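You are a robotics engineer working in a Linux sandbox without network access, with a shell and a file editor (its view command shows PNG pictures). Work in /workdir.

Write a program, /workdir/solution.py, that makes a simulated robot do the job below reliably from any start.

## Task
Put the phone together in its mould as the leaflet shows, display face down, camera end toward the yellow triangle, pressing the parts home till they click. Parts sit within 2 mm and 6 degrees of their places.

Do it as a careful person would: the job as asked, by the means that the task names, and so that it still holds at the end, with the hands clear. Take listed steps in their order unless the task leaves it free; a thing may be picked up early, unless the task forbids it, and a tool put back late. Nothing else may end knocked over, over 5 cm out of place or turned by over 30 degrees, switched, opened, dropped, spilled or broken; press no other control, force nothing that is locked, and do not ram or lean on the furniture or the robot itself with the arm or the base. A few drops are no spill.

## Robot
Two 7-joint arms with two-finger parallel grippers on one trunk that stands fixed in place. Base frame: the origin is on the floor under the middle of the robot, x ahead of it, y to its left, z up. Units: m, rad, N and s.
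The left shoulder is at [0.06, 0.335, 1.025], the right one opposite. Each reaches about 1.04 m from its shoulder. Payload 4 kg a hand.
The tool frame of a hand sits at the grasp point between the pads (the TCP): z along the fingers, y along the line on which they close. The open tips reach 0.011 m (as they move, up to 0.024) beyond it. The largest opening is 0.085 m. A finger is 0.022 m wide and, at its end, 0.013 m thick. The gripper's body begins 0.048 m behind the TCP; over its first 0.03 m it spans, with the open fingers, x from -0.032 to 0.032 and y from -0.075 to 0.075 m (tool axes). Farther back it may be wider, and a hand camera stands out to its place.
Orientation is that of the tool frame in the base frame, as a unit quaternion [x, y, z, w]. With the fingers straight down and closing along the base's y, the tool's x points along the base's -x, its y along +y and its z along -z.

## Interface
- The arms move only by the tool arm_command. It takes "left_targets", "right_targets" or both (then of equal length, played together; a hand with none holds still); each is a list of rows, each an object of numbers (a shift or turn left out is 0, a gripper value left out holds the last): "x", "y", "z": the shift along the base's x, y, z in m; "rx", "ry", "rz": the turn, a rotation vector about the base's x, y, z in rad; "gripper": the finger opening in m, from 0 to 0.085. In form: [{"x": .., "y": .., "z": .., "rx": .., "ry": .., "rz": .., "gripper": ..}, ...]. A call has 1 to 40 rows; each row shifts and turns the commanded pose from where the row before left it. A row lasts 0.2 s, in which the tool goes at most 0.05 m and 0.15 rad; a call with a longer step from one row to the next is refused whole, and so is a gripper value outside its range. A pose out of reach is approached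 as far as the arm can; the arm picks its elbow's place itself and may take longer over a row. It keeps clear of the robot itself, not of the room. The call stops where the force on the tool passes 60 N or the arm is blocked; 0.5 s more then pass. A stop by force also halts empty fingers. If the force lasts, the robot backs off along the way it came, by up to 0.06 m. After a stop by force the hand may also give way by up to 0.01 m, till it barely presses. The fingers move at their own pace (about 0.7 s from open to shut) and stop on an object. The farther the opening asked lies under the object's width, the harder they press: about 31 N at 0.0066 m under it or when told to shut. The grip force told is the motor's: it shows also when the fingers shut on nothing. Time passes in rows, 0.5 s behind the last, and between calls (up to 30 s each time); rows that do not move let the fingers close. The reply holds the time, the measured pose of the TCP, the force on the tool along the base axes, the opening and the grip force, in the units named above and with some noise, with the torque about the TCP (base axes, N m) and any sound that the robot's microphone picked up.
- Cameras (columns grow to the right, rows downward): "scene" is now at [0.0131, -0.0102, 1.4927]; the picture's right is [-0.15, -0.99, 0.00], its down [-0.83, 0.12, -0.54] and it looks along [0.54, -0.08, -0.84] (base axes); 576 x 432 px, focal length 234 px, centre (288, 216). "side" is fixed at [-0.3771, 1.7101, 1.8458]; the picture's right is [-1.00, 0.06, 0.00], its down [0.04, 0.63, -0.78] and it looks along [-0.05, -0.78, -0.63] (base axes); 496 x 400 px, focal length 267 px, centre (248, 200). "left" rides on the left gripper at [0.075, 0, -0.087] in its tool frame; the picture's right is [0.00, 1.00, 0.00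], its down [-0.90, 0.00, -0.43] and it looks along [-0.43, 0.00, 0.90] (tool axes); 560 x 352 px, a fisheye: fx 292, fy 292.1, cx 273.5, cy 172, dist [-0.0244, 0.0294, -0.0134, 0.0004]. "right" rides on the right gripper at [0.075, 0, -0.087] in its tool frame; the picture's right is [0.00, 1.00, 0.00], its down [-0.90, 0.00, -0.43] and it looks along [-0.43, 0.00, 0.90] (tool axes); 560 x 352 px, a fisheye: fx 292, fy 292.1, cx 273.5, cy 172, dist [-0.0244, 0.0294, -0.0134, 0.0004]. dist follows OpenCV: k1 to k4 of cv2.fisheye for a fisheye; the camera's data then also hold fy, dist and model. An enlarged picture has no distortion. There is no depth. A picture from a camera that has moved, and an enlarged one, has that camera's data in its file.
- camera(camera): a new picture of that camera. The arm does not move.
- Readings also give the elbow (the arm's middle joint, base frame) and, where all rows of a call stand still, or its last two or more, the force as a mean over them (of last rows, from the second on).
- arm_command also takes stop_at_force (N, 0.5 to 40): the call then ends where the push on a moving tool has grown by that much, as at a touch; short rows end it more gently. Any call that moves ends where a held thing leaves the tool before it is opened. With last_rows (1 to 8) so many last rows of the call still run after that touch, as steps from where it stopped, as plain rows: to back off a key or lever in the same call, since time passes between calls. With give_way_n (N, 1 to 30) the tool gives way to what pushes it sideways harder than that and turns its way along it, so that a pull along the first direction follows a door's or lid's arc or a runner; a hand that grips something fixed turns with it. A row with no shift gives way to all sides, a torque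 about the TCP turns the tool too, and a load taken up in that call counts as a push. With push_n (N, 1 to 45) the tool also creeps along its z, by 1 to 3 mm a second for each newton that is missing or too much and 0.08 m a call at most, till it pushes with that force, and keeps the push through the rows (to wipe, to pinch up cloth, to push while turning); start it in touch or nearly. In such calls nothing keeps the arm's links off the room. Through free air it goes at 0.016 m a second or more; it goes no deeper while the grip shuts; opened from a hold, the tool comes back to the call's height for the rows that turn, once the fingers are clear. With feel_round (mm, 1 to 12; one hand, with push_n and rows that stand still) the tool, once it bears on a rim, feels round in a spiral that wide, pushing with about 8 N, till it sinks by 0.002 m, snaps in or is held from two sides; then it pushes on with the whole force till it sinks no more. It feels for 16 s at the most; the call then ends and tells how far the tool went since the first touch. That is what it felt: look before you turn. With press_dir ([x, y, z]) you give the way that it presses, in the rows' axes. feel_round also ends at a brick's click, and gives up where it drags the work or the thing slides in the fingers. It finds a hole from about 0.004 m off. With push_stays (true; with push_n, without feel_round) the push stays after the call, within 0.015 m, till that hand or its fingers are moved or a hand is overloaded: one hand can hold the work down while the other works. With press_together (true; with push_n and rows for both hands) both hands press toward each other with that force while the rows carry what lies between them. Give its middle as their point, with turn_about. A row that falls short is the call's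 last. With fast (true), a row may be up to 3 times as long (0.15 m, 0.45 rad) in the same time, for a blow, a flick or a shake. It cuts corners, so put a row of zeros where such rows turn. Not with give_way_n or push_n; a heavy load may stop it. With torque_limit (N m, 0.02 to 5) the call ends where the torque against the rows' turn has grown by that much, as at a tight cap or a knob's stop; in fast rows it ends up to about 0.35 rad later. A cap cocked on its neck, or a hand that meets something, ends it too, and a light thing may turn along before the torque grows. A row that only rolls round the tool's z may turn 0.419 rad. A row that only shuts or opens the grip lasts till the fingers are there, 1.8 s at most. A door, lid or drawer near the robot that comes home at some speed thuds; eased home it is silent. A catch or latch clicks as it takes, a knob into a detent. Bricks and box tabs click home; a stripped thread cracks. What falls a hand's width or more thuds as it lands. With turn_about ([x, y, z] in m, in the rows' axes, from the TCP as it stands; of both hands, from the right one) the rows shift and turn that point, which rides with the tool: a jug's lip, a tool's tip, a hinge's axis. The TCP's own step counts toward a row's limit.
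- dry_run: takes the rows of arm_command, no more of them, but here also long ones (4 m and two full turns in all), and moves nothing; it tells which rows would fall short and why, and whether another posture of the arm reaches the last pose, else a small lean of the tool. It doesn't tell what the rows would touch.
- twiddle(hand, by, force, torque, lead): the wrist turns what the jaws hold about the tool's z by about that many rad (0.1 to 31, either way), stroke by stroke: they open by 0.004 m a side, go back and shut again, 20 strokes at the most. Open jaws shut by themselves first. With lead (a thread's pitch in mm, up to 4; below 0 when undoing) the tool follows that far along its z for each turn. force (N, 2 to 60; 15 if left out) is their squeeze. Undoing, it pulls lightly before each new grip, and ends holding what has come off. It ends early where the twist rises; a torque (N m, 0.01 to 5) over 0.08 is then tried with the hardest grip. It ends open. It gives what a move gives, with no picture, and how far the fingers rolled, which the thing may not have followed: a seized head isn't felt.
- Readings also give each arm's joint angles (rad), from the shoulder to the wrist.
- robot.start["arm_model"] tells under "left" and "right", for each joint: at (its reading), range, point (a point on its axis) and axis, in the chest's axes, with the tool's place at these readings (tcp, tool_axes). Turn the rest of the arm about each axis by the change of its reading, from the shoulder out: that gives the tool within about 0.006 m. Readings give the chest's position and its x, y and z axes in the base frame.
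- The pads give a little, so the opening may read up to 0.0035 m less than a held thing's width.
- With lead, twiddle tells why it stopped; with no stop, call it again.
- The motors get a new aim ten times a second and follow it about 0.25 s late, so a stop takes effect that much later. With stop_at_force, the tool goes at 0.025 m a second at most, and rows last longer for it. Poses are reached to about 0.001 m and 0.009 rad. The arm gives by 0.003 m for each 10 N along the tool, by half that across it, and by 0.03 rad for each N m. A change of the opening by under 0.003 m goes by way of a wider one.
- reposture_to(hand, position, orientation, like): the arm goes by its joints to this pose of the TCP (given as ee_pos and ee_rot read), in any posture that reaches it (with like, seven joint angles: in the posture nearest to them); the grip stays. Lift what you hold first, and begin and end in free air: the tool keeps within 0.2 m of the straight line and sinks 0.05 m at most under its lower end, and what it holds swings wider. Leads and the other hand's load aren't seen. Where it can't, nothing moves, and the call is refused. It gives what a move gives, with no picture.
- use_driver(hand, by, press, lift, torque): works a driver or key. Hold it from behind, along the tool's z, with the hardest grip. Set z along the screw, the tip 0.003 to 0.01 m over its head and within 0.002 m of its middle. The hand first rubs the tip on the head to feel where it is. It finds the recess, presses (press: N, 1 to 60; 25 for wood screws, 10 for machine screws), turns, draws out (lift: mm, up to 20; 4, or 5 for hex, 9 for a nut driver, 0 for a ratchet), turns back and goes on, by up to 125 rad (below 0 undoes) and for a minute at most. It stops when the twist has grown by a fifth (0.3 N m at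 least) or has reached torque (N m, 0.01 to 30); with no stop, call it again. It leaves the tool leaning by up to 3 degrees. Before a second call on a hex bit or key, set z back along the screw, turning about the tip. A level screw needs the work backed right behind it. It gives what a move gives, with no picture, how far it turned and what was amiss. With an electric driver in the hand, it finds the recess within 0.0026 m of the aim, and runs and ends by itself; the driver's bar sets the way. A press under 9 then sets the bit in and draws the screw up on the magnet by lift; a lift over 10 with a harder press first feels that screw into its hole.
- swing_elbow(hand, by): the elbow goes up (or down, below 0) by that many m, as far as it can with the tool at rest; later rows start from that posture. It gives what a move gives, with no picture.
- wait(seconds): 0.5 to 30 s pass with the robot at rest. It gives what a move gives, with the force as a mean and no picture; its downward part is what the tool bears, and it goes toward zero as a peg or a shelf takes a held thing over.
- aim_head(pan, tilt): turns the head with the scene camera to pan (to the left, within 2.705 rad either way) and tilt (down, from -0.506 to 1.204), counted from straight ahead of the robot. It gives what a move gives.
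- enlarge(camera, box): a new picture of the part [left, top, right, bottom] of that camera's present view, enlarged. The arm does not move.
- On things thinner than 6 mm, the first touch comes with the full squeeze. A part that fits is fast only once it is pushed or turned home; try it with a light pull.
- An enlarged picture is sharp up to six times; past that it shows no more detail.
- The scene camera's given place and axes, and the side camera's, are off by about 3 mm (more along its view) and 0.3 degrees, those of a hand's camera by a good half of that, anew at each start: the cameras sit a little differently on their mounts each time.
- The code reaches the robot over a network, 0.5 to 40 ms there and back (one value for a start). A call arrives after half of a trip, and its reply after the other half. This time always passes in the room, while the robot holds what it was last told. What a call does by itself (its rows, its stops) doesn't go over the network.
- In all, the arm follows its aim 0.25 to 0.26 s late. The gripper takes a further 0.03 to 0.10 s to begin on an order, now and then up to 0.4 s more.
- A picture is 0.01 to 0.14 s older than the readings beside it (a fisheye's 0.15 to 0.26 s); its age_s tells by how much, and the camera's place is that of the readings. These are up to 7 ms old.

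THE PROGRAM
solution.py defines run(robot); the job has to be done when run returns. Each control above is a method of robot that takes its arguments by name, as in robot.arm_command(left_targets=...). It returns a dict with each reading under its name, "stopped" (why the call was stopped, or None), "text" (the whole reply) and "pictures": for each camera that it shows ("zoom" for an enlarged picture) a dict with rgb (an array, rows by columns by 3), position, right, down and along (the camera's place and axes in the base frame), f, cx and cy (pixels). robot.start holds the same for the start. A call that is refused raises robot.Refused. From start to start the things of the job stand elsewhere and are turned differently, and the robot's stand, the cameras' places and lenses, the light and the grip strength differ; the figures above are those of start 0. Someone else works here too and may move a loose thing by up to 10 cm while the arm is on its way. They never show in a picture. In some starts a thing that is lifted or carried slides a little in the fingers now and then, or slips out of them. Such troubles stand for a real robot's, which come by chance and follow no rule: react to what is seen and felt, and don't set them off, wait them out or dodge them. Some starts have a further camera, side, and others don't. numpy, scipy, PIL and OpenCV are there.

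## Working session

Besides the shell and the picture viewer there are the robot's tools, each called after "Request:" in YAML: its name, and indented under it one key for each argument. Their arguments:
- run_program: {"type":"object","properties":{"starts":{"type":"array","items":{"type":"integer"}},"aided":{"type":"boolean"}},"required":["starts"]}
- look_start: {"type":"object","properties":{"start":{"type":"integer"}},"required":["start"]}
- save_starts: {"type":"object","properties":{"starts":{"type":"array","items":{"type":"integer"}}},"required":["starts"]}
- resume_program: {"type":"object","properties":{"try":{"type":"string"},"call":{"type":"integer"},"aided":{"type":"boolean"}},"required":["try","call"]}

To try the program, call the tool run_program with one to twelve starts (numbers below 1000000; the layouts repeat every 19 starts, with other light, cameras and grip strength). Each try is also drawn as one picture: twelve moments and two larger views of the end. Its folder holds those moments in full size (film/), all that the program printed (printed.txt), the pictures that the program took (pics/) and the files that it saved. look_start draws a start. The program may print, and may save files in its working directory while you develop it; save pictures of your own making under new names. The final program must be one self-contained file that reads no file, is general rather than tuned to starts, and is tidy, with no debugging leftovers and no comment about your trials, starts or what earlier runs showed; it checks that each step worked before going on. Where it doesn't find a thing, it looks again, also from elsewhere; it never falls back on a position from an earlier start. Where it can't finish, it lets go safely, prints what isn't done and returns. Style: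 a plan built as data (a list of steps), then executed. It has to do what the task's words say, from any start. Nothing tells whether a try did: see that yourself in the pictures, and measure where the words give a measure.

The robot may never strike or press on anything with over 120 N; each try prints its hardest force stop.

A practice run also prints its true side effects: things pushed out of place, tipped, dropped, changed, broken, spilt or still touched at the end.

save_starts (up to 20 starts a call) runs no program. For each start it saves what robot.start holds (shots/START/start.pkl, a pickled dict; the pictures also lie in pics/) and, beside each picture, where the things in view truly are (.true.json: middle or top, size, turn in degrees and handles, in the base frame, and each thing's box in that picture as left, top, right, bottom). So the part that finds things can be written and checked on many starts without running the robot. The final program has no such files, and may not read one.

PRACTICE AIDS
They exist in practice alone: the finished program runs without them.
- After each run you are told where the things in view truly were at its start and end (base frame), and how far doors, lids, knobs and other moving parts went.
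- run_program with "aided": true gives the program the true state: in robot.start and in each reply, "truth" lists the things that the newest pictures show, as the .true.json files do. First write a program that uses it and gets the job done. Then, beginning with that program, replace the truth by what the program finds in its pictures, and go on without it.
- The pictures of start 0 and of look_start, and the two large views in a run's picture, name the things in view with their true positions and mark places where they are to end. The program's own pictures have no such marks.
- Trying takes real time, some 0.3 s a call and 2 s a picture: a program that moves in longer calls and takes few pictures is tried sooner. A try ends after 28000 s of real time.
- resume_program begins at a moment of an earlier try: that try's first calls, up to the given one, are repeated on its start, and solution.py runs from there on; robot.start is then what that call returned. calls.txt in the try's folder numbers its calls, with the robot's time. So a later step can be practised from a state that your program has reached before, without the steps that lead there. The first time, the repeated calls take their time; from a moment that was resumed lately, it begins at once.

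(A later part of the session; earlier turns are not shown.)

```bash
cd /workdir && cat src/b_vision.py
```

```text
# ------------------------------------------------------------------ seeing

Fit = namedtuple("Fit", "pose support")
Edges = namedtuple("Edges", "points tangents contrast")
TONES = np.array([[1 / 3, 1 / 3, 1 / 3], [0.9, 0, -0.9], [-0.6, 1.2, -0.6]], np.float32)


def tones(rgb):
    """Brightness and two hues on a log scale, where a change of light only adds a constant."""
    return np.log(np.asarray(rgb, np.float32) + 25) @ TONES.T


def fill(canvas, pixels, value):
    corners = np.round(np.clip(pixels, -1e5, 1e5) * 16).astype(np.int32)
    cv2.fillConvexPoly(canvas, cv2.convexHull(corners), value, cv2.LINE_8, 4)


def at_height(points, z):
    return np.column_stack([points, np.full(len(points), z)])


def paint(shape, project, size):
    """Draw a shape seen from above, layer by layer. Gives a picture of face numbers and the faces' tones."""
    faces = np.zeros(size, np.int32)
    levels = sorted({z for p in shape for z in (p.low, p.high)})
    for low, high in zip(levels, levels[1:]):
        layer = [(k, p, project(at_height(p.outline, high))) for k, p in enumerate(shape) if p.low <= low < p.high]
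        for k, p, top in layer:
            fill(faces, np.vstack([project(at_height(p.outline, low)), top]), 2 * k + 1)
        for k, p, top in layer:
            if p.high == high:
                fill(faces, top, 2 * k + 2)
    colours = [(0, 0, 0)] + [np.multiply(p.colour, shading) for p in shape for shading in (0.6, 1)]
    return faces, tones(colours)


class View:
    """An enlarged picture with the pose of its camera, and the pixels that the fingers hide."""

    def __init__(self, picture, camera, tool=None):
        self.image = tones(picture["rgb"])
        self.f, self.centre = picture["f"], np.array([picture["cx"], picture["cy"]])
        self.camera, self.tool = camera, tool
        self.hidden = np.zeros(self.image.shape[:2], np.uint8)
        self.cache = {}

    def pixels(self, seen):
        return self.f * seen[..., :2] / np.maximum(seen[..., 2:], 1) + self.centre

    def project(self, points, frame=np.eye(4)):
        return self.pixels(carry(inverse(self.camera) @ frame, points))

    def scale(self, frame):
        """Pixels to the millimetre at a frame's origin."""
        return self.f / max(carry(inverse(self.camera), frame[:3, 3])[2], 1)

    def hide(self, points, frame):
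        fill(self.hidden, self.project(points, frame), 1)

    def read(self, layer, pixels, blend=cv2.INTER_LINEAR, outside=0):
        grid = pixels.reshape(len(pixels), -1, 2).astype(np.float32)
        values = cv2.remap(layer, grid, None, blend, borderMode=cv2.BORDER_CONSTANT, borderValue=(outside,) * 4)
        return values.reshape(pixels.shape[:-1] + layer.shape[2:])

    def shows(self, pixels):
        return self.read(self.hidden, pixels, cv2.INTER_NEAREST, outside=1) == 0

    def steps(self, pixels, normals, contrast, blur):
        """How strong an edge of the expected direction and contrast is at these pixels (last axis: edge)."""
        blur = round(max(float(blur), 1.0), 1)
        if blur not in self.cache:
            soft = cv2.GaussianBlur(self.image, (0, 0), blur) * (blur * 2.5 / 8)
            self.cache[blur] = [cv2.Sobel(soft, cv2.CV_32F, *order) for order in ((1, 0), (0, 1))]
        du, dv = (self.read(layer, pixels) for layer in self.cache[blur])
        nu, nv = normals[:, :1].astype(np.float32), normals[:, 1:].astype(np.float32)
        across, along = du * nu + dv * nv, dv * nu - du * nv
        signed = np.einsum("...k,...k->...", across, contrast.astype(np.float32))
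        strength = np.where(contrast.any(1), signed, 0.6 * np.linalg.norm(across, axis=-1))
        return strength - 0.4 * np.linalg.norm(along, axis=-1)


def edge_pixels(view, edges, seen):
    """Where edges fall in a picture when their shape stands at `seen` in the camera's frame, and their normals."""
    pixels = view.pixels(carry(seen, edges.points))
    run = view.pixels(carry(seen, edges.points + 0.1 * edges.tangents)) - pixels
    run /= np.maximum(np.linalg.norm(run, axis=1, keepdims=True), 1e-9)
    return pixels, run[:, ::-1] * (-1, 1)


def visible_edges(view, shape, frame, around=()):
    """Sample the edges of a shape that the view should show. `around` hides some and backs others."""
    spacing = np.clip(radius_of(shape) / 30, 0.45, 1.6)
    scene = list(shape) + list(around)
    faces, colours = paint(scene, lambda points: view.project(points, frame), view.hidden.shape)
    samples = []
    for k, prism in enumerate(shape):
        sides = np.roll(prism.outline, -1, 0) - prism.outline
        lengths = np.hypot(*sides.T)
        ends, count = np.cumsum(lengths), max(int(lengths.sum() / spacing), 8) * prism.sharp
        for run in (np.arange(count) + 0.5) * ends[-1] / max(count, 1):
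            n = np.searchsorted(ends, run)
            point = prism.outline[n] + sides[n] * (1 + (run - ends[n]) / lengths[n])
            samples += [(*point, z, *sides[n] / lengths[n], 0, k, z == prism.high) for z in (prism.low, prism.high)]
    samples = np.array(samples)
    edges, owner, top = Edges(samples[:, :3], samples[:, 3:6], None), samples[:, 6], samples[:, 7] > 0
    pixels, normals = edge_pixels(view, edges, inverse(view.camera) @ frame)
    inner, outer = (view.read(faces.astype(np.float32), pixels + side * normals, cv2.INTER_NEAREST).astype(int)
                    for side in (-2, 2))
    owned = np.where(top, inner == 2 * owner + 2, (inner == 2 * owner + 1) | (inner == 2 * owner + 2))
    eye = carry(inverse(frame), view.camera[:3, 3]) - edges.points
    facing = np.cross(eye, edges.tangents)[:, 2] > 0
    step = colours[outer] - colours[inner]
    size = np.linalg.norm(step, axis=1)
    known = np.array([False] + [p.colour != MIRROR for p in scene for _ in range(2)])
    known = known[inner] & known[outer]
    keep = (owned & (top | facing) & ((outer == 0) | (size > 0.25) | (top & ~known)) & (outer != inner)
            & view.shows(pixels - 4 * normals) & view.shows(pixels + 4 * normals))
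    contrast = step / np.maximum(size, 1e-6)[:, None] * known[:, None]
    return Edges(edges.points[keep], edges.tangents[keep], contrast[keep])


def shaken(frame, vector, radius):
    """Move a frame in its own axes; turns are given as the travel at that radius."""
    return frame @ rigid(vector[:3], np.divide(vector[3:], radius))


def sweep(views, shape, frame, spans, around=(), grain=0.4):
    """Try all poses within `spans` (three shifts, three turns) of a frame for the one whose edges show best."""
    edges = [visible_edges(view, shape, frame, around) for view in views]
    thinning = 1 + sum(len(e.points) for e in edges) // 240
    seeing = [(view, Edges(*(column[::thinning] for column in e))) for view, e in zip(views, edges) if len(e.points) >= 12]
    grids = [np.linspace(-span, span, 1 + 2 * int(np.ceil(span / step - 0.01))) for span, step in zip(spans, np.repeat((grain, 1.75 * grain), 3))]
    shifts, radius = np.array(list(itertools.product(*grids[:3]))), radius_of(shape)
    best, toll = (-np.inf, frame), 1.2 / grain / max(sum(len(sample.points) for _, sample in seeing), 12)
    for turn in itertools.product(*grids[3:]):
        scores = -toll * (np.linalg.norm(shifts, axis=1) + np.linalg.norm(turn))
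        for view, sample in seeing:
            start = inverse(view.camera) @ frame
            seen = shaken(start, (0, 0, 0, *turn), radius)
            pixels = view.pixels(carry(seen, sample.points) + (shifts @ start[:3, :3].T)[:, None])
            steps = view.steps(pixels, edge_pixels(view, sample, seen)[1], sample.contrast, 0.75 * grain * view.scale(frame))
            scores = scores + np.tanh(steps / 0.3).clip(-0.3).mean(1) / len(seeing)
        if scores.max() > best[0]:
            best = (scores.max(), shaken(frame, (*shifts[scores.argmax()], *turn), radius))
    return best[1]


def match_edges(view, edges, seen, reach):
    """For each edge sample, the pixel of the best edge within reach, its normal and how far to trust it."""
    scale = view.f / seen[2, 3]
    pixels, normals = edge_pixels(view, edges, seen)
    span = max(reach * scale, 2.0)
    ladder = np.linspace(-span, span, 21)
    steps = view.steps(pixels + ladder[:, None, None] * normals, normals, edges.contrast, 0.12 * scale)
    middle = steps[1:-1]
    peaks = np.where((middle >= steps[:-2]) & (middle > steps[2:]), middle, 0)
    rung = (np.tanh(peaks / 0.6) * (1 - 0.5 * (ladder[1:-1, None] / span) ** 2)).argmax(0)
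    column = np.arange(len(pixels))
    before, peak, after = (steps[rung + k, column] for k in range(3))
    fraction = np.clip(0.5 * (before - after) / np.minimum(before - 2 * peak + after, -1e-6), -0.5, 0.5)
    offset = ladder[rung + 1] + fraction * (ladder[1] - ladder[0])
    trust = np.clip((peaks[rung, column] - 0.04) / 0.2, 0, 1) * np.where(edges.contrast.any(1), 1, 0.6)
    return pixels + offset[:, None] * normals, normals / scale, trust


def align(views, edges, seen_at, slack, reaches=(1.0, 0.7, 0.5, 0.4)):
    """Find the numbers for which seen_at(numbers), a shape's pose in each camera, lays its edges on the pictures'.

    `slack` is how far each number is expected to lie from zero. Gives them and the share of edges that agree.
    """
    numbers, slack = np.zeros(len(slack)), np.maximum(slack, 1e-4)
    if sum(len(e.points) for e in edges) < 12:
        return numbers, 0.0
    pairs = [k for k, e in enumerate(edges) if len(e.points)]
    for reach in reaches:
        seen = seen_at(numbers)
        matches = [match_edges(views[k], edges[k], seen[k], reach) for k in pairs]
        trust = np.concatenate([match[2] for match in matches])

        def misses(values):
            frames = seen_at(values)
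            return np.concatenate([((views[k].pixels(carry(frames[k], edges[k].points)) - found) * normals).sum(1)
                                   for k, (found, normals, _) in zip(pairs, matches)])

        now = misses(numbers)
        slopes = np.column_stack([(misses(numbers + nudge) - now) / 1e-3 for nudge in 1e-3 * np.eye(len(numbers))])
        change = np.zeros(len(numbers))
        for _ in range(5):
            weights = trust / (1 + ((now + slopes @ change) / (0.35 * reach)) ** 2) / 0.35 ** 2
            change = np.linalg.solve(slopes.T * weights @ slopes + np.diag(slack ** -2.0),
                                     -slopes.T @ (weights * now) - numbers / slack ** 2)
        numbers = numbers + change
    agree = (np.abs(misses(numbers)) < 0.3) & (trust > 0.15)
    return numbers, agree.mean()


def refine(views, shape, frame, slack, around=()):
    """Fit a shape's pose to one view or more, starting within a millimetre of it."""
    radius = radius_of(shape)
    edges = [visible_edges(view, shape, frame, around) for view in views]
    to_cameras = [inverse(view.camera) for view in views]
    numbers, support = align(views, edges, lambda v: [c @ shaken(frame, v, radius) for c in to_cameras], slack)
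    return Fit(shaken(frame, numbers, radius), support)


def candidates(view, shape, centre, span, yaws, ground=MAT, count=1):
    """Search a level square round `centre` for a shape on a plain ground. Gives (score, pose), best first."""
    radius, top = radius_of(shape), height_of(shape)
    pitch = max(np.sqrt(radius) / 4.5, 1 / view.scale(pose(*centre)))
    rim = int(round(np.clip(radius / 3, 3, 6) / pitch))
    half = int(np.ceil((radius + top) / pitch)) + rim + 1
    ticks = np.arange(-int(span / pitch) - half, int(span / pitch) + half + 1) * pitch
    plane = np.stack(np.broadcast_arrays(ticks[None] + centre[0], ticks[:, None] + centre[1], centre[2] + top), -1)
    pixels = view.project(plane)
    soft = cv2.GaussianBlur(view.image, (0, 0), 0.5 * pitch * view.scale(pose(*centre)))
    emphasis = np.array([0.7, 1, 1], np.float32)
    shown = view.shows(pixels)
    image = np.where(shown[..., None], view.read(soft, pixels), tones(ground)) * emphasis
    power = (image ** 2).sum(-1)
    sight = np.add(centre, (0, 0, top)) - view.camera[:3, 3]
    best = np.full((len(ticks) - 2 * half,) * 2, -np.inf)
    best_yaw = np.zeros(best.shape)
    for yaw in yaws:
        def project(points):
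            turned = carry(pose(yaw=yaw), points)
            return (turned[:, :2] + (top - turned[:, 2:]) * sight[:2] / sight[2]) * (2 / pitch) + 2 * half + 0.5

        faces, colours = paint(shape, project, (4 * half + 2,) * 2)
        colours[0] = tones(ground)
        template = cv2.GaussianBlur(cv2.resize(colours[faces], None, fx=0.5, fy=0.5, interpolation=cv2.INTER_AREA),
                                    (0, 0), 0.6) * emphasis
        mask = cv2.dilate((faces[::2, ::2] > 0).astype(np.float32), cv2.getStructuringElement(cv2.MORPH_ELLIPSE, (2 * rim + 1,) * 2))
        mask /= mask.sum()
        template -= np.tensordot(mask, template, 2)
        variance = (mask * (template ** 2).sum(-1)).sum()
        means = [cv2.matchTemplate(np.ascontiguousarray(image[..., k]), mask, cv2.TM_CCORR) for k in range(3)]
        spread = cv2.matchTemplate(power, mask, cv2.TM_CCORR) - sum(mean ** 2 for mean in means)
        score = 2 * cv2.matchTemplate(image, template * mask[..., None], cv2.TM_CCORR) / (variance + spread.clip(0))
        best_yaw[score > best] = yaw
        best = np.maximum(best, score)
    found = []
    for _ in range(count):
        row, column = np.unravel_index(best.argmax(), best.shape)
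        found.append((float(best[row, column]), pose(*plane[row + half, column + half, :2], centre[2], best_yaw[row, column])))
        cv2.circle(best, (int(column), int(row)), int(radius / pitch), -np.inf, -1)
    return found


def yaw_range(shape, middle, span):
    step = min(2.2 / radius_of(shape), np.radians(12))
    return middle + np.linspace(-span, span, 1 + 2 * int(np.ceil(span / step)))
```

```bash
cd /workdir && cat src/c_arm.py
```

```text
# ------------------------------------------------------------------ the hands

DOWNWARD = np.array([[0, -1, 0, 0], [-1, 0, 0, 0], [0, 0, -1, 0], [0, 0, 0, 1.0]])
MOUNT = pose(75, 0, -87.3) @ rigid(turn=(0, -0.4447, 0)) @ pose(yaw=np.pi / 2)
POSTURE = np.array([0.3, 0.56, -0.8, 1.48, 0.4, 1.3, 2.5])
PAD_WIDTH, PAD_DEPTH = 22, 8


class Trouble(Exception):
    """A step did not work and may be tried again."""


def tip_reach(opening):
    """How far the fingertips stand beyond the tool's origin."""
    return np.sqrt(56.2 ** 2 - (opening / 2 - 6) ** 2) - 31.8


def upright(frame, opening):
    """The tool's pose for which the fingertips, closing along a frame's x, stand on its origin."""
    return frame @ pose(z=tip_reach(opening)) @ DOWNWARD


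def raised(frame, height):
    return pose(z=height) @ frame


def camera_pose(picture):
    frame = pose(*np.multiply(picture["position"], 1000))
    frame[:3, :3] = Rotation.from_matrix(np.column_stack([picture[k] for k in ("right", "down", "along")])).as_matrix()
    return frame


def as_row(shift=(0, 0, 0), turn=(0, 0, 0), opening=None):
    row = dict(zip(("x", "y", "z", "rx", "ry", "rz"), map(float, (*np.divide(shift, 1000), *turn))))
    return row if opening is None else {**row, "gripper": float(np.clip(opening, 0, 85)) / 1000}


class Hand:
    """One arm with its gripper and camera."""

    def __init__(self, robot, name):
        self.robot, self.name, self.side = robot, name, 1 if name == "left" else -1
        self.readings, self.lens = robot.start, robot.start["pictures"][name]
        self.mount, self.clicks, self.pops = MOUNT, 0, 0

    def reading(self, key):
        return np.array(self.readings[f"{self.name}_{key}"], float)

    @property
    def tool(self):
        frame = pose(*self.reading("ee_pos") * 1000)
        frame[:3, :3] = Rotation.from_quat(self.reading("ee_rot")).as_matrix()
        return frame

    @property
    def opening(self):
        return float(self.reading("grip_width")) * 1000

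    @property
    def push(self):
        return self.reading("ft_force")[2]

    @property
    def tips(self):
        return carry(self.tool, (0, 0, tip_reach(self.opening)))

    def heading(self, tool):
        """A tool's turn about the vertical, counted within the range of this wrist."""
        middle = self.side * np.radians(95)
        return middle + wrap(np.arctan2(-tool[0, 1], tool[1, 1]) - middle)

    def note(self, readings):
        """Keep a reply and count the catches heard taking or letting go."""
        self.readings = readings
        heard = " ".join(line for line in readings["text"].splitlines() if line.startswith("heard"))
        self.clicks += heard.count("snap") + heard.count("click")
        self.pops += heard.count("pop")

    def send(self, rows, **options):
        """Play rows. Gives whether they ran to their end."""
        self.note(self.robot.arm_command(**{self.name + "_targets": rows}, **options))
        stopped = self.readings["stopped"]
        if stopped and "left the tool" in stopped:
            raise Trouble("it slipped out of the fingers")
        return not stopped

    def rest(self):
        self.note(self.robot.wait(seconds=0.5))

    def grip(self, opening):
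        self.send([as_row(opening=opening)])

    def rows_to(self, target, stride, opening=None):
        tool = self.tool
        shift, swing = target[:3, 3] - tool[:3, 3], self.heading(target) - self.heading(tool)
        lean = turn_of(target @ inverse(pose(yaw=swing) @ tool))
        count = int(min(40, np.ceil(max(np.linalg.norm(shift) / stride, (abs(swing) + np.linalg.norm(lean)) / 0.14, 1))))
        return [as_row(shift / count, carry(pose(yaw=swing * (k + 0.5) / count - swing), lean / count) + (0, 0, swing / count),
                       opening) for k in range(count)]

    def move(self, target, opening=None, stride=45):
        if abs(self.heading(target) - self.heading(self.tool)) > 4:
            self.move(self.tool @ pose(yaw=np.sign(self.heading(self.tool) - self.heading(target)) * 2))
        if not self.send(self.rows_to(target, stride, opening)):
            raise Trouble("the arm was stopped on its way")

    def feel(self, target, stride, force=4):
        """Move slowly till the target or a touch. Gives whether it got there."""
        return self.send(self.rows_to(target, stride), stop_at_force=force)

    def travel(self, target, level, opening=None, stride=45):
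        """Rise till the tips are at `level`, cross over and come down on the target."""
        if self.tips[2] < level - 3:
            self.move(raised(self.tool, level - self.tips[2]), stride=10)
        short = max(level - carry(target, (0, 0, tip_reach(0)))[2], 0)
        self.move(raised(target, short), opening, stride)
        if np.linalg.norm(self.tool[:3, 3] - raised(target, short)[:3, 3]) > 12:
            raise Trouble("the arm does not reach there")
        if short > 3:
            self.feel(target, 4)

    def miss(self, target):
        """The shift and the turn that would bring the fingertips to a target."""
        point = (0, 0, tip_reach(self.opening))
        return carry(target, point) - carry(self.tool, point), turn_of(target @ inverse(self.tool))

    def settle(self, target, within, twist):
        """The arm ignores tiny steps, so hop and come down anew till it lands on the target.

        Gives how far above the target something held it up, or 0.
        """
        clicks = self.clicks
        for attempt in range(30):
            shift, turn = self.miss(target)
            ease, gain, blocked = 1 + attempt / 20, max(1 / (attempt + 1.3), 0.25), self.push > 2.5
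            lined_up = np.abs(shift[:2]).max() < within * ease and abs(turn[2]) < twist * ease
            if self.clicks > clicks or lined_up and (blocked or abs(shift[2]) < 0.35 * ease):
                break
            rock = 0.012 * self.tool[:3, 0]
            self.send([as_row((*gain * shift[:2], 1.6 + (0.4 if blocked else gain * shift[2])), gain * turn + rock),
                       as_row((0, 0, -1.6), -rock), as_row()])
        return max(-shift[2], 0) * blocked

    def bear(self, force, depth, step):
        """Push straight down, holding the line, till that force or that depth."""
        line = self.tool
        while self.push < force and self.miss(line)[0][2] < depth:
            shift, turn = self.miss(line)
            self.send([as_row((*0.6 * shift[:2], -step), 0.3 * turn), as_row(), as_row()])

    def slide(self, target, circle):
        """Drag what lies under the fingertips level with a target, then round a spiral of that radius."""
        shift, turn = self.miss(target)
        count = int(min(2 + np.hypot(*shift[:2]) / 1.5 + abs(turn[2]) / 0.05, 14))
        rows = [as_row((*shift[:2] / count, 0), (0, 0, turn[2] / count))] * count
        if circle:
            phase = np.linspace(0, 1, 21)
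            spiral = circle * (4 * phase * (1 - phase)) ** 0.5 * np.exp(5j * np.pi * phase)
            rows += [as_row((leg.real, leg.imag, 0)) for leg in np.diff(spiral)]
        self.send(rows + [as_row()] * 2, push_n=2.5)

    def look(self, points):
        """An enlarged picture that takes in these points."""
        self.rest()
        tool = self.tool
        seen = carry(inverse(tool @ self.mount), points)
        off = np.hypot(seen[:, 0], seen[:, 1])[:, None] + 1e-9
        pixels = self.lens["f"] * np.arctan2(off, seen[:, 2:]) * seen[:, :2] / off + (self.lens["cx"], self.lens["cy"])
        size = np.array(self.lens["rgb"].shape[1::-1])
        half = int(np.clip(np.ptp(pixels, axis=0).max() / 2 + 4, 47, size.min() / 2 - 1))
        middle = np.clip((pixels.min(0) + pixels.max(0)) / 2, half, size - half).astype(int)
        reply = self.robot.enlarge(camera=self.name, box=[int(v) for v in (*(middle - half), *(middle + half))])
        view = View(reply["pictures"]["zoom"], tool @ self.mount, tool)
        for sign, (half_width, near, far, back) in itertools.product((-1, 1), ((11, 0, 8, 0), (12, 0, 18, 8), (20, 14, 60, 16))):
            view.hide(list(itertools.product((-half_width, half_width), sign * (self.opening / 2 + np.array([near, far])),
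                                             tip_reach(self.opening) - np.array([back, back + 42]))), tool)
        return view

    def park(self):
        self.travel(upright(pose(410, 410 * self.side, 980, -np.pi / 2), 0), min(self.tips[2] + 80, 980))

    def unwind(self):
        """Take the posture from which the wrist can turn toward the middle."""
        if self.reading("joint angles")[6] < 0:
            self.move(raised(self.tool, 80))
            self.readings = self.robot.reposture_to(
                hand=self.name, position=(self.tool[:3, 3] / 1000).tolist(), orientation=[0, 1, 0, 0],
                like=(POSTURE * (self.side, 1, 1, 1, 1, 1, 1)).tolist())
```

```bash
cd /workdir && head -c 29000 src/d_job.py
```

```text
# ------------------------------------------------------------------ the plan

# A grip or a press names a place on the part (x, y) and whether the fingers close along its x or its y.
# A grip adds the height of the fingertips over the part's underside and the width between the pads.
# A part that clicks rests on its catch, that much over its seat, till it is pressed with up to that force.
Grip = namedtuple("Grip", "along x y tip width")
Press = namedtuple("Press", "along x y")
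Step = namedtuple("Step", "part host seat symmetry grip catch force presses")

PLAN = [
    Step("display", "mould", (0, 0, 0), 1, Grip("x", 0, 0, -2, 60), 0, 6, [Press("x", 0, 0)]),
    Step("middle frame", "display", (0, 0, 2.5), 1, Grip("x", 0, 0, -2, 60), 1.2, 14, [Press("x", 0, -7)]),
    Step("selfie camera", "middle frame", (14.5, 56, 3.5), 4, Grip("x", 0, 0, 0.2, 10), 0, 7, [Press("x", 0, 0)]),
    Step("earpiece", "middle frame", (0, 56, 3.5), 2, Grip("y", -3, 0, 0.6, 10), 0, 7, [Press("y", -3, 0)]),
    Step("main board", "middle frame", (0, 36.75, 3.5), 1, Grip("x", 0, -1, -2.4, 54), 1.2, 9, [Press("y", 2, 0)]),
    Step("wide camera", "main board", (-4.9, 38.9, 4.8), 4, Grip("x", 0, 0, -0.3, 9.8), 1.2, 7, [Press("y", 0, 0)]),
    Step("main camera", "main board", (-18.8, 38.9, 4.6), 4, Grip("y", -3.2, 0, 0.2, 12.8), 1.2, 7, [Press("y", -3, 0)]),
    Step("board cover", "main board", (15.1, 40.2, 5.8), 1, Grip("y", 0.5, 0, -1.2, 16.4), 1.2, 7, [Press("y", 0.5, 0)]),
    Step("vibration motor", "middle frame", (22.3, -44, 3.5), 0, Grip("x", 0, 0, 0.4, 9.2), 0, 7, [Press("x", 0, 0)]),
    Step("charging board", "middle frame", (7.2, -50.1, 3.9), 1, Grip("x", 0, -10.5, 0.9, 8.8), 1.2, 9, [Press("x", 0, -5)]),
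    Step("loudspeaker", "middle frame", (-12.2, -50.1, 3.9), 1, Grip("y", 0, 0, 1, 21.4), 1.2, 9, [Press("y", 0, 0)]),
    Step("port cover", "charging board", (7.2, -54.4, 4.8), 2, Grip("y", 1.5, 0, 0.5, 13), 1.2, 9, [Press("x", 0, 0)]),
    Step("battery", "middle frame", (0, -7.4, 3.9), 1, Grip("x", 0, 0, 0.8, 44), 1.2, 10, [Press("x", -5, 0)]),
    Step("link cable", "middle frame", (9.85, -7.5, 5.8), 1, Grip("x", 0, 0, -0.8, 11), 1.2, 9, [Press("x", 0, 0)]),
    Step("back", "middle frame", (0, 0, 3.5), 1, Grip("x", 0, 0, 2, 60), 1.2, 25, [Press("x", 0, 0)]),
    Step("lens cover", "back", (-12.35, 38.9, 10.4), 1, Grip("y", 0, 0, -1.2, 18), 1.2, 9, [Press("y", 0, 0)]),
]
SEATS = {"mould": (0, 0, 0), **{step.part: step.seat for step in PLAN}}

BENCH = 758      # rough height of the mould's bed, to aim the first looks
STAND = -5       # the parts' stands, over the bed
LEVELS = (STAND, -10, -15, -18)      # these, the mould's plate, the mats and the table
GROUNDS = (MAT, WOOD, METAL, FLOOR, TEAL)
TRIES = 7        # for each part
CLEAR = 24       # the fingertips cross the bench this high over the bed
SQUEEZE = 4      # the fingers are sent this far inside a part's width
GIVE = 0.02      # how far the pads sink into what they touch, for each newton


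# ------------------------------------------------------------------ the work


def highest(shape, footprint):
    """The top of what a shape has under a convex footprint."""
    footprint = cv2.convexHull(np.float32(footprint[:, :2]))
    return max((p.high for p in shape if cv2.intersectConvexConvex(np.float32(p.outline), footprint)[0] > 0.05), default=-np.inf)


def better(plain, other, margin):
    """The plainer of two fits, unless the other is clearly better."""
    return other if other.support > plain.support + margin else plain


def locate(view, shape, guess, span, turn, ground=MAT):
    """Find a level shape near a guess in one view. Gives how well its colours match, and the fit of its edges."""
    score, frame = candidates(view, shape, guess[:3, 3], span, yaw_range(shape, yaw_of(guess), turn), ground)[0]
    frame = sweep([view], shape, frame, (1.6, 1.6, 0, 0, 0, 1.4))
    return score, refine([view], shape, frame, (2, 2, 0, 0, 0, 2))


def likeliest(shape, overviews, span, yaw, turn, grounds, count):
    """The places in the overviews that look most like a shape, as (hand, pose, colour of the ground)."""
    found = sorted(((score, hand, frame, ground) for hand, point, view in overviews for ground in grounds
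                    for score, frame in candidates(view, shape, point, span, yaw_range(shape, yaw, turn), ground, count)),
                   key=lambda entry: -entry[0])
    places = []
    for score, hand, frame, ground in found:
        if score > 0.3 and all(np.linalg.norm(frame[:2, 3] - other[:2, 3]) > 12 for _, other, _ in places):
            places.append((hand, frame, ground))
    return places[:count]


def triangulate(views, frames, shape):
    """Lift or lower the poses that two views found on one level till they meet. Gives the pose and the gap left."""
    tops = [carry(frame, (0, 0, height_of(shape) / 2)) for frame in frames]
    slopes = [(top - view.camera[:3, 3]) / (top - view.camera[:3, 3])[2] for top, view in zip(tops, views)]
    apart = slopes[0] - slopes[1]
    lift = (tops[1] - tops[0])[:2] @ apart[:2] / (apart @ apart)
    return pose(*slopes[1] * lift) @ frames[1], np.linalg.norm((tops[1] - tops[0] - lift * apart)[:2])


def aimed(point, heading, lean, distance):
    """The tool's pose from which its camera looks at a point, leaning that far from the vertical."""
    camera = pose(*point, heading) @ DOWNWARD @ rigid(turn=(0, -lean, 0)) @ pose(z=-distance, yaw=np.pi / 2)
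    return camera @ inverse(MOUNT)


class Work:
    """What is known of the bench, and the things that the hands do on it."""

    def __init__(self, robot):
        self.robot = robot
        self.hands = [Hand(robot, "left"), Hand(robot, "right")]
        self.hand = self.hands[0]
        self.moulds, self.overviews, self.grains = {}, {}, {}
        self.built, self.play = ["mould"], {"mould": np.eye(4)}
        self.last_seen = self.held = None
        self.clicks_before = 0

    @property
    def mould(self):
        return self.moulds[self.hand.name]

    @property
    def level(self):
        return self.mould[2, 3] + CLEAR

    def use(self, hand):
        if hand is not self.hand:
            self.hand.park()
            self.hand = hand

    def scene(self, origin=(0, 0, 0), without=None):
        """The mould with what is built so far, counted from a place in it."""
        return [p for name in self.built if name != without for p in moved(SHAPES[name], *np.subtract(SEATS[name], origin))]

    def seat_of(self, step):
        """Where a part belongs, given how the part that takes it lies."""
        return self.mould @ self.play[step.host] @ pose(*step.seat)

    def fingers_at(self, place, frame, z, opening):
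        turn = self.hand.side * np.pi / 2 * (place.along == "y")
        return upright(frame @ pose(place.x, place.y, z, turn), opening)

    # finding the mould

    def prepare(self):
        for hand in self.hands:
            hand.park()
            hand.unwind()
        for guess in self.mould_guesses():
            try:
                for hand in self.hands:
                    self.use(hand)
                    guess = self.moulds[hand.name] = self.measure_mould(guess)
                    self.survey_board()
                return
            except Trouble as trouble:
                print("mould:", trouble)
        raise Trouble("the mould was not found")

    def mould_guesses(self):
        shape = SHAPES["mould"]
        for pan in (0, 0.4, -0.4):
            self.robot.aim_head(pan=pan, tilt=0.94)
            rows, columns = self.robot.start["pictures"]["scene"]["rgb"].shape[:2]
            box = [int(size * share) for share in (0.34, 0.66) for size in (columns, rows)]
            picture = self.robot.enlarge(camera="scene", box=box)["pictures"]["zoom"]
            view = View(picture, camera_pose(picture))
            middle = view.camera[:3, 3] + view.camera[:3, 2] * (BENCH - view.camera[2, 3]) / view.camera[2, 2]
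            for _, guess in candidates(view, shape, middle, 260, yaw_range(shape, -np.pi / 2, 0.7), WOOD, 2):
                yield guess

    def measure_mould(self, guess):
        """Touch the bed for its height, then fit the mould and the camera's seat on the hand to several views."""
        hand, shape, views, fits = self.hand, SHAPES["mould"], [], []
        for heading, lean, y, distance in ((0, 0.45, 0, 215), (0, 0.8, 10, 215), (0, 0.55, 50, 150), (1, 0.55, 50, 150), (1, 0.75, -30, 215),
                                           (1, 0.3, 0, 260), (1.6, 0.55, 0, 180)):
            hand.travel(aimed(carry(guess, (0, y, 0)), yaw_of(guess) + heading * hand.side * np.pi / 2, lean, distance), guess[2, 3] + 30, 85)
            views.append(hand.look(carry(guess, outline(-40, 40, -75, 95) @ np.eye(2, 3))))
            if not fits:
                guess = self.touch_bed(locate(views[0], shape, guess, 30, 0.12, WOOD)[1])
            fits.append(locate(views[-1], shape, guess, 15, 0.06, WOOD)[1])
            guess = fits[0].pose
        corners, mount = bounds(shape) * 0.6, MOUNT

        def apply(numbers):
            return shaken(mount, numbers[:6], 150), shaken(guess, (*numbers[6:8], 0, 0, 0, numbers[8]), 70)

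        def seen_at(numbers):
            seat, mould = apply(numbers)
            return [inverse(view.tool @ seat) @ mould for view in views]

        def misses(numbers):
            return np.concatenate([(view.pixels(carry(seen, corners)) - view.project(corners, fit.pose)).ravel() * fit.support
                                   for view, fit, seen in zip(views, fits, seen_at(numbers))] + [numbers[:6]])

        mount, guess = apply(least_squares(misses, np.zeros(9), loss="soft_l1", f_scale=2).x)
        for reaches in ((2, 1.5, 1), (1, 0.7, 0.5, 0.4)):
            for view in views:
                view.camera = view.tool @ mount
            numbers, support = align(views, [visible_edges(view, shape, guess) for view in views], seen_at,
                                     (1.5, 1.5, 1.5, 0.6, 0.6, 0.6, 5, 5, 5), reaches)
            mount, guess = apply(numbers)
        if support < 0.55:
            raise Trouble("its edges do not fit the pictures")
        hand.mount = mount
        return guess

    def touch_bed(self, fit):
        if fit.support < 0.35:
            raise Trouble("it is not where it seemed to be")
        hand = self.hand
        hand.travel(upright(raised(fit.pose, 20), 0), fit.pose[2, 3] + 30, 0)
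        if hand.feel(upright(raised(fit.pose, -12), 0), 1, 3):
            raise Trouble("its bed was not felt")
        heights = []
        for force in (4, 6, 8):
            hand.bear(force, 3, 1.1)
            hand.rest()
            heights.append(hand.tips[2] + GIVE * hand.push)
        return raised(fit.pose, np.mean(heights) - fit.pose[2, 3])

    # finding a part

    def survey(self, points):
        """Overviews of the bench round these points."""
        overviews = []
        for point in points:
            self.hand.travel(aimed(point, yaw_of(self.mould), 0.45, 270), self.level + 40, 85)
            overviews.append((self.hand, point, self.hand.look(point + outline(-105, 105, -105, 105) @ np.eye(2, 3))))
        return overviews

    def beside_mould(self, *places):
        """Points on the hand's own side of the mould."""
        return [carry(self.mould, (-out * self.hand.side, y, STAND)) for out, y in places]

    def survey_board(self):
        self.overviews[self.hand.name] = self.survey(self.beside_mould((145, -45), (145, 85)))
        return self.overviews[self.hand.name]

    def guesses(self, step):
        """Where a part may lie, as (hand, pose, colour of the ground): first where it was, then ever farther."""
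        shape, yaw = SHAPES[step.part], yaw_of(self.mould)
        if self.last_seen is None:
            yield from likeliest(shape, sum(self.overviews.values(), []), 110, yaw, 0.25, [MAT], 1)
        if self.last_seen is not None:
            near = self.survey([np.append(self.last_seen[:2, 3], self.mould[2, 3] + STAND)])
            yield from likeliest(shape, near, 45, yaw_of(self.last_seen), 0.5, GROUNDS, 2)
            yield from likeliest(shape, near, 110, yaw, np.pi / (step.symmetry or 100), GROUNDS, 2)
        for hand in sorted(self.hands, key=lambda other: other is not self.hand):
            self.use(hand)
            around = self.survey_board() + self.survey(self.beside_mould((0, 0), (60, 150), (60, -120), (270, 20)))
            yield from likeliest(shape, around, 110, yaw, np.pi / (step.symmetry or 100), GROUNDS, 3)

    def sight(self, step, guess, ground):
        """Look at a part from the side and from just above it. Gives the views and the level pose that they agree on."""
        hand, shape, grip = self.hand, SHAPES[step.part], step.grip
        views, frames, opening = [], [], grip.width + 12
        level = max(self.level, guess[2, 3] + 26)
        for aside in (1, 0):
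            above = self.fingers_at(grip, guess, level - guess[2, 3], opening)
            inward = 1 if carry(inverse(above), self.mould[:3, 3])[1] > 0 else -1
            hand.travel(above @ pose(-45 * aside, 55 * aside * inward, -20 * aside), level, opening)
            views.append(hand.look(carry(guess, bounds(shape) + np.sign(bounds(shape)) * (14, 14, 0))))
            score, fit = locate(views[-1], shape, guess, 18, 0.15, ground)
            if score < 0.35:
                raise Trouble("it is not where it was seen")
            guess = fit.pose
            frames.append(guess)
        return views, *triangulate(views, frames, shape)

    def inspect(self, step, guess, ground):
        """Measure how a part lies."""
        shape = SHAPES[step.part]
        views, frame, gap = self.sight(step, guess, ground)
        if 4 < abs(frame[2, 3] - guess[2, 3]) < 30 and gap < 6:
            views, frame, gap = self.sight(step, frame, ground)
        if gap > 6 or not -22 < frame[2, 3] - self.mould[2, 3] < 25:
            raise Trouble("the views of it do not agree")
        fit = refine(views, shape, frame, (2, 2, 2, 0, 0, 2))
        if fit.support < 0.62 or self.last_seen is not None:
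            lean = min(0.5 * radius_of(shape), 10)
            frame = sweep(views, shape, frame, (3, 3, 3, lean, lean, 1.75 * bool(step.symmetry)), grain=1)
            frame = sweep(views, shape, frame, (0.8, 0.8, 0.8, 1.4, 1.4, 0.7 * bool(step.symmetry)))
            fit = better(fit, refine(views, shape, frame, (1, 1, 1, 1, 1, bool(step.symmetry))), 0.05)
        if fit.support < 0.5:
            raise Trouble("its edges do not fit the pictures")
        rise = min(np.add(LEVELS, self.mould[2, 3] - fit.pose[2, 3]), key=abs)
        if abs(rise) < 1.5 and tilt_of(fit.pose) * radius_of(shape) < 1:
            ray = carry(fit.pose, (0, 0, height_of(shape))) - views[1].camera[:3, 3]
            fit = refine(views[1:], shape, pose(*ray * rise / ray[2]) @ levelled(fit.pose), (2, 2, 0, 0, 0, 2))
        return self.oriented(step, fit.pose)

    def oriented(self, step, frame):
        """Of the poses in which a part looks the same, take the one most in line with the kit."""
        grain = self.grains.setdefault(self.hand.name, yaw_of(frame))
        turn = yaw_of(frame) - grain
        return frame @ pose(yaw=(wrap(turn, 2 * np.pi / step.symmetry) if step.symmetry else 0) - turn)

    def find(self, step):
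        for hand, guess, ground in self.guesses(step):
            self.use(hand)
            try:
                self.last_seen = self.inspect(step, self.oriented(step, guess), ground)
                return self.last_seen
            except Trouble as trouble:
                print(f"{step.part}: {trouble}")
                self.last_seen = guess if self.last_seen is None else self.last_seen
        raise Trouble("it was not found")

    # moving a part

    def pick(self, step, frame):
        """Take a part and lift it."""
        hand, grip = self.hand, step.grip
        target = self.fingers_at(grip, frame, grip.tip, grip.width)
        hand.move(raised(target, max(self.level - frame[2, 3], 20) - grip.tip), grip.width + 5)
        hand.feel(raised(target, 1), 4)
        for attempt in range(3):
            if hand.settle(target, 0.4, 0.012) > max(1.6 - grip.tip, 0.8):
                raise Trouble("the fingers met something on the way down")
            before = hand.tool
            hand.grip(grip.width - SQUEEZE)
            if abs(hand.tool[2, 3] - before[2, 3]) < 0.45 or hand.push > 2.5 or attempt == 2:
                break
            hand.grip(grip.width + 5)
        askew = turn_of(inverse(target) @ hand.tool)[2]
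        held = inverse(hand.tool) @ frame @ pose(grip.x, grip.y, 0, -askew) @ pose(-grip.x, -grip.y)
        if abs(hand.opening - grip.width) > 1.4:
            hand.grip(hand.opening + 5)
            raise Trouble("the fingers did not close on it")
        held[1, 3] -= carry(held, (grip.x * (grip.along == "y"), grip.y * (grip.along == "x"), 0))[1]
        self.held = held
        hand.move(raised(hand.tool, 4), stride=2)
        hand.move(raised(hand.tool, self.level - hand.tips[2]), stride=8)
        self.in_hand(step)

    def let_go(self):
        """After trouble: set a part that is still held down where it was taken, and lift the hand clear."""
        hand, held, self.held = self.hand, self.held, None
        if held is not None:
            try:
                hand.rest()
                if hand.reading("finger_force") > 4 and hand.opening > 3:
                    hand.travel(raised(self.last_seen, 1) @ inverse(held), self.level, stride=25)
                    hand.grip(hand.opening + 4)
            except Trouble as trouble:
                print(trouble)
            self.last_seen = hand.tool @ held
        hand.move(raised(hand.tool, max(self.level - hand.tips[2], 5)), stride=8)

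    def in_hand(self, step, around=()):
        """Measure how the held part sits between the fingers. Gives the view."""
        hand, shape = self.hand, SHAPES[step.part]
        view = hand.look(carry(hand.tool @ self.held, bounds(shape) + np.sign(bounds(shape)) * (16, 16, 0)))
        axes, frame = [0, 1, 2, 3, 4, 5] if step.grip.along == "x" else [1, 0, 2, 4, 3, 5], view.tool @ self.held
        slack = np.take((0.4, 0.4, 0.03, 0.03, 0.3, 0.002 * radius_of(shape)), axes)
        fit = refine([view], shape, frame, slack, around)
        slid = sweep([view], shape, frame, np.take((0.4, 8, 0, 0, 0.7, 0), axes), around)
        if not np.allclose(slid, frame):
            fit = better(fit, refine([view], shape, slid, slack, around), 0.1)
        if fit.support > 0.45:
            self.held = inverse(view.tool) @ fit.pose
        elif hand.reading("finger_force") < 4:
            raise Trouble("it is not between the fingers")
        return view

    def register(self, step, view, frame):
        """Measure where a part's host lies in a view, leaving out the pixels that the part covers."""
        shape, seat, hidden = SHAPES[step.part], SEATS[step.host], view.hidden.copy()
        view.hide(bounds(shape) + np.sign(bounds(shape)) * (0.3, 0.3, 0), frame)
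        around, start = self.scene(seat, step.host), self.mould @ self.play[step.host] @ pose(*seat)
        fit = refine([view], SHAPES[step.host], sweep([view], SHAPES[step.host], start, (1.2, 1.2, 0, 0, 0, 0), around),
                     (0.5, 0.5, 0, 0, 0, 0.3), around)
        view.hidden = hidden
        if fit.support > 0.45:
            self.play[step.host] = inverse(self.mould) @ fit.pose @ inverse(pose(*seat))

    def unrolled(self, step):
        """The held part's pose, were it not rolled between the pads; it falls level as they open."""
        across = np.eye(3)["xy".index(step.grip.along)]
        rolled = self.held[:3, :3] @ across
        return self.held @ rigid(turn=np.cross(across, self.held[2, :3]) * -rolled[2])

    def drop_of(self, step):
        """How high over its seat a part has to be let go, for the fingers to stay clear."""
        tool, width = pose(*step.seat) @ inverse(self.unrolled(step)), step.grip.width
        pads = [outline(-PAD_WIDTH / 2 - 0.3, PAD_WIDTH / 2 + 0.3, *sorted(sign * (width / 2 + np.array([-0.4, PAD_DEPTH + 1]))))
                for sign in (-1, 1)]
        floor = max(highest(self.scene(), carry(tool, at_height(pad, tip_reach(width)))) for pad in pads)
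        return max(floor + 0.5 - carry(tool, (0, 0, tip_reach(width)))[2], step.catch + 0.6)

    def lay(self, step):
        """Carry the held part over its seat, line it up by sight, lower it and let go."""
        hand, height, clicks = self.hand, 9, self.hand.clicks
        within = 0.45 if step.host == "mould" else 0.22

        def over():
            return raised(self.seat_of(step), height) @ inverse(self.unrolled(step))

        hand.travel(over(), self.level, stride=25)
        for attempt in range(5):
            view = self.in_hand(step, self.scene(np.add(step.seat, (0, 0, height))))
            self.register(step, view, view.tool @ self.held)
            if attempt and np.abs(hand.miss(over())[0][:2]).max() < within + 0.05 * attempt:
                break
            height = self.drop_of(step)
            if not attempt:
                hand.move(raised(over(), 2), stride=4)
            hand.settle(over(), within, max(within / radius_of(SHAPES[step.part]), 0.0035))
            if hand.clicks > clicks:
                break
        hand.grip(step.grip.width + 1.5)
        self.last_seen, self.held = self.seat_of(step), None
        hand.move(raised(hand.tool, 9), stride=3)

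    def examine(self, step, proud=0.0):
        """Look at a part that lies at its seat. Gives its pose there, counted from the seat."""
        hand, shape, around = self.hand, SHAPES[step.part], self.scene(step.seat)
        opening = step.grip.width + 24
        hand.travel(self.fingers_at(step.grip, self.seat_of(step), height_of(shape) + 14, opening), self.mould[2, 3] + 14, opening)
        view = hand.look(carry(self.seat_of(step), bounds(shape) + np.sign(bounds(shape)) * (16, 16, 0)))
        turn = bool(step.symmetry)
        frame = sweep([view], shape, raised(self.seat_of(step), proud), (4, 4, 0, 0, 0, 2.1 * turn), around)
        self.register(step, view, frame)
        fit = refine([view], shape, frame, (1, 1, 0.02, 0.1, 0.1, turn), around)
        if fit.support < 0.4:
            raise Trouble("it does not lie at its seat")
        return inverse(self.seat_of(step)) @ fit.pose

    def press(self, step, lies, slide=False, circle=0):
        """Press a part with the shut fingertips, sliding it to its seat if told. Gives how proud it still stands."""
        hand, spot, seat = self.hand, step.presses[0], self.seat_of(step)
        pads = carry(pose(spot.x, spot.y, 0, np.pi / 2 * (spot.along == "y")),
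                     at_height(outline(-PAD_DEPTH, PAD_DEPTH, -PAD_WIDTH / 2, PAD_WIDTH / 2), 0))
        top = max(highest(SHAPES[step.part], pads), highest(self.scene(step.seat), pads))
        target = self.fingers_at(spot, seat @ pose(*lies[:2, 3], 0, yaw_of(lies)), top, 0)
        hand.travel(raised(target, 12), seat[2, 3] + top + 12, 0)
        hand.grip(0)
        if hand.feel(raised(target, 3), 4, 3):
            hand.settle(raised(target, 2.8), 0.5, 0.02)
        if slide:
            hand.bear(2, 6, 1.1)
            hand.slide(hand.tool @ inverse(target) @ self.fingers_at(spot, seat, top, 0), circle)
        hand.bear(step.force, 6, 1.3)
        hand.rest()
        proud = hand.tips[2] + GIVE * hand.push - seat[2, 3] - top
        hand.move(raised(hand.tool, 12), stride=3)
        return proud

    def fasten(self, step):
        """Press a part that lies at its seat home, till height, sight and sound agree that it is."""
        lies, hangs = self.examine(step, step.catch), False
        for attempt in range(4):
            shift, turn = np.hypot(*lies[:2, 3]), abs(yaw_of(lies))
            proud = self.press(step, lies, attempt or shift > 1 or turn > 0.05, 1.5 * hangs)
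            hangs = proud > 0.65
            lies = self.examine(step, proud * hangs)
            clicked = self.hand.clicks > self.clicks_before or not step.catch or attempt == 3
            if clicked and not hangs and np.hypot(*lies[:2, 3]) < 1.3 and abs(yaw_of(lies)) < 0.075:
                return lies
        raise Trouble("it does not go home")

    def at_seat(self, step, frame):
        """Whether a part lies so near its seat that pressing should bring it home."""
        lies = inverse(self.seat_of(step)) @ frame
        return np.hypot(*lies[:2, 3]) < 1.5 and lies[2, 3] < 3 and (not step.symmetry or abs(yaw_of(lies)) * radius_of(SHAPES[step.part]) < 1.5)

    def install(self, step):
        self.last_seen, stuck = None, False
        for _ in range(TRIES):
            frame = self.find(step)
            try:
                if stuck or not self.at_seat(step, frame):
                    stuck = False
                    self.pick(step, frame)
                    self.clicks_before = self.hand.clicks
                    self.lay(step)
                stuck = True
                lies = self.fasten(step)
                self.play[step.part] = inverse(self.mould) @ self.seat_of(step) @ pose(*lies[:2, 3], 0, yaw_of(lies)) @ inverse(pose(*step.seat))
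                self.built.append(step.part)
                return
            except Trouble as trouble:
                print(f"{step.part}: {trouble}")
                self.let_go()
        raise Trouble(f"the {step.part} could not be put in")


def run(robot):
    work = Work(robot)
    work.prepare()
    for step in PLAN:
        work.install(step)
    work.hand.park()
```

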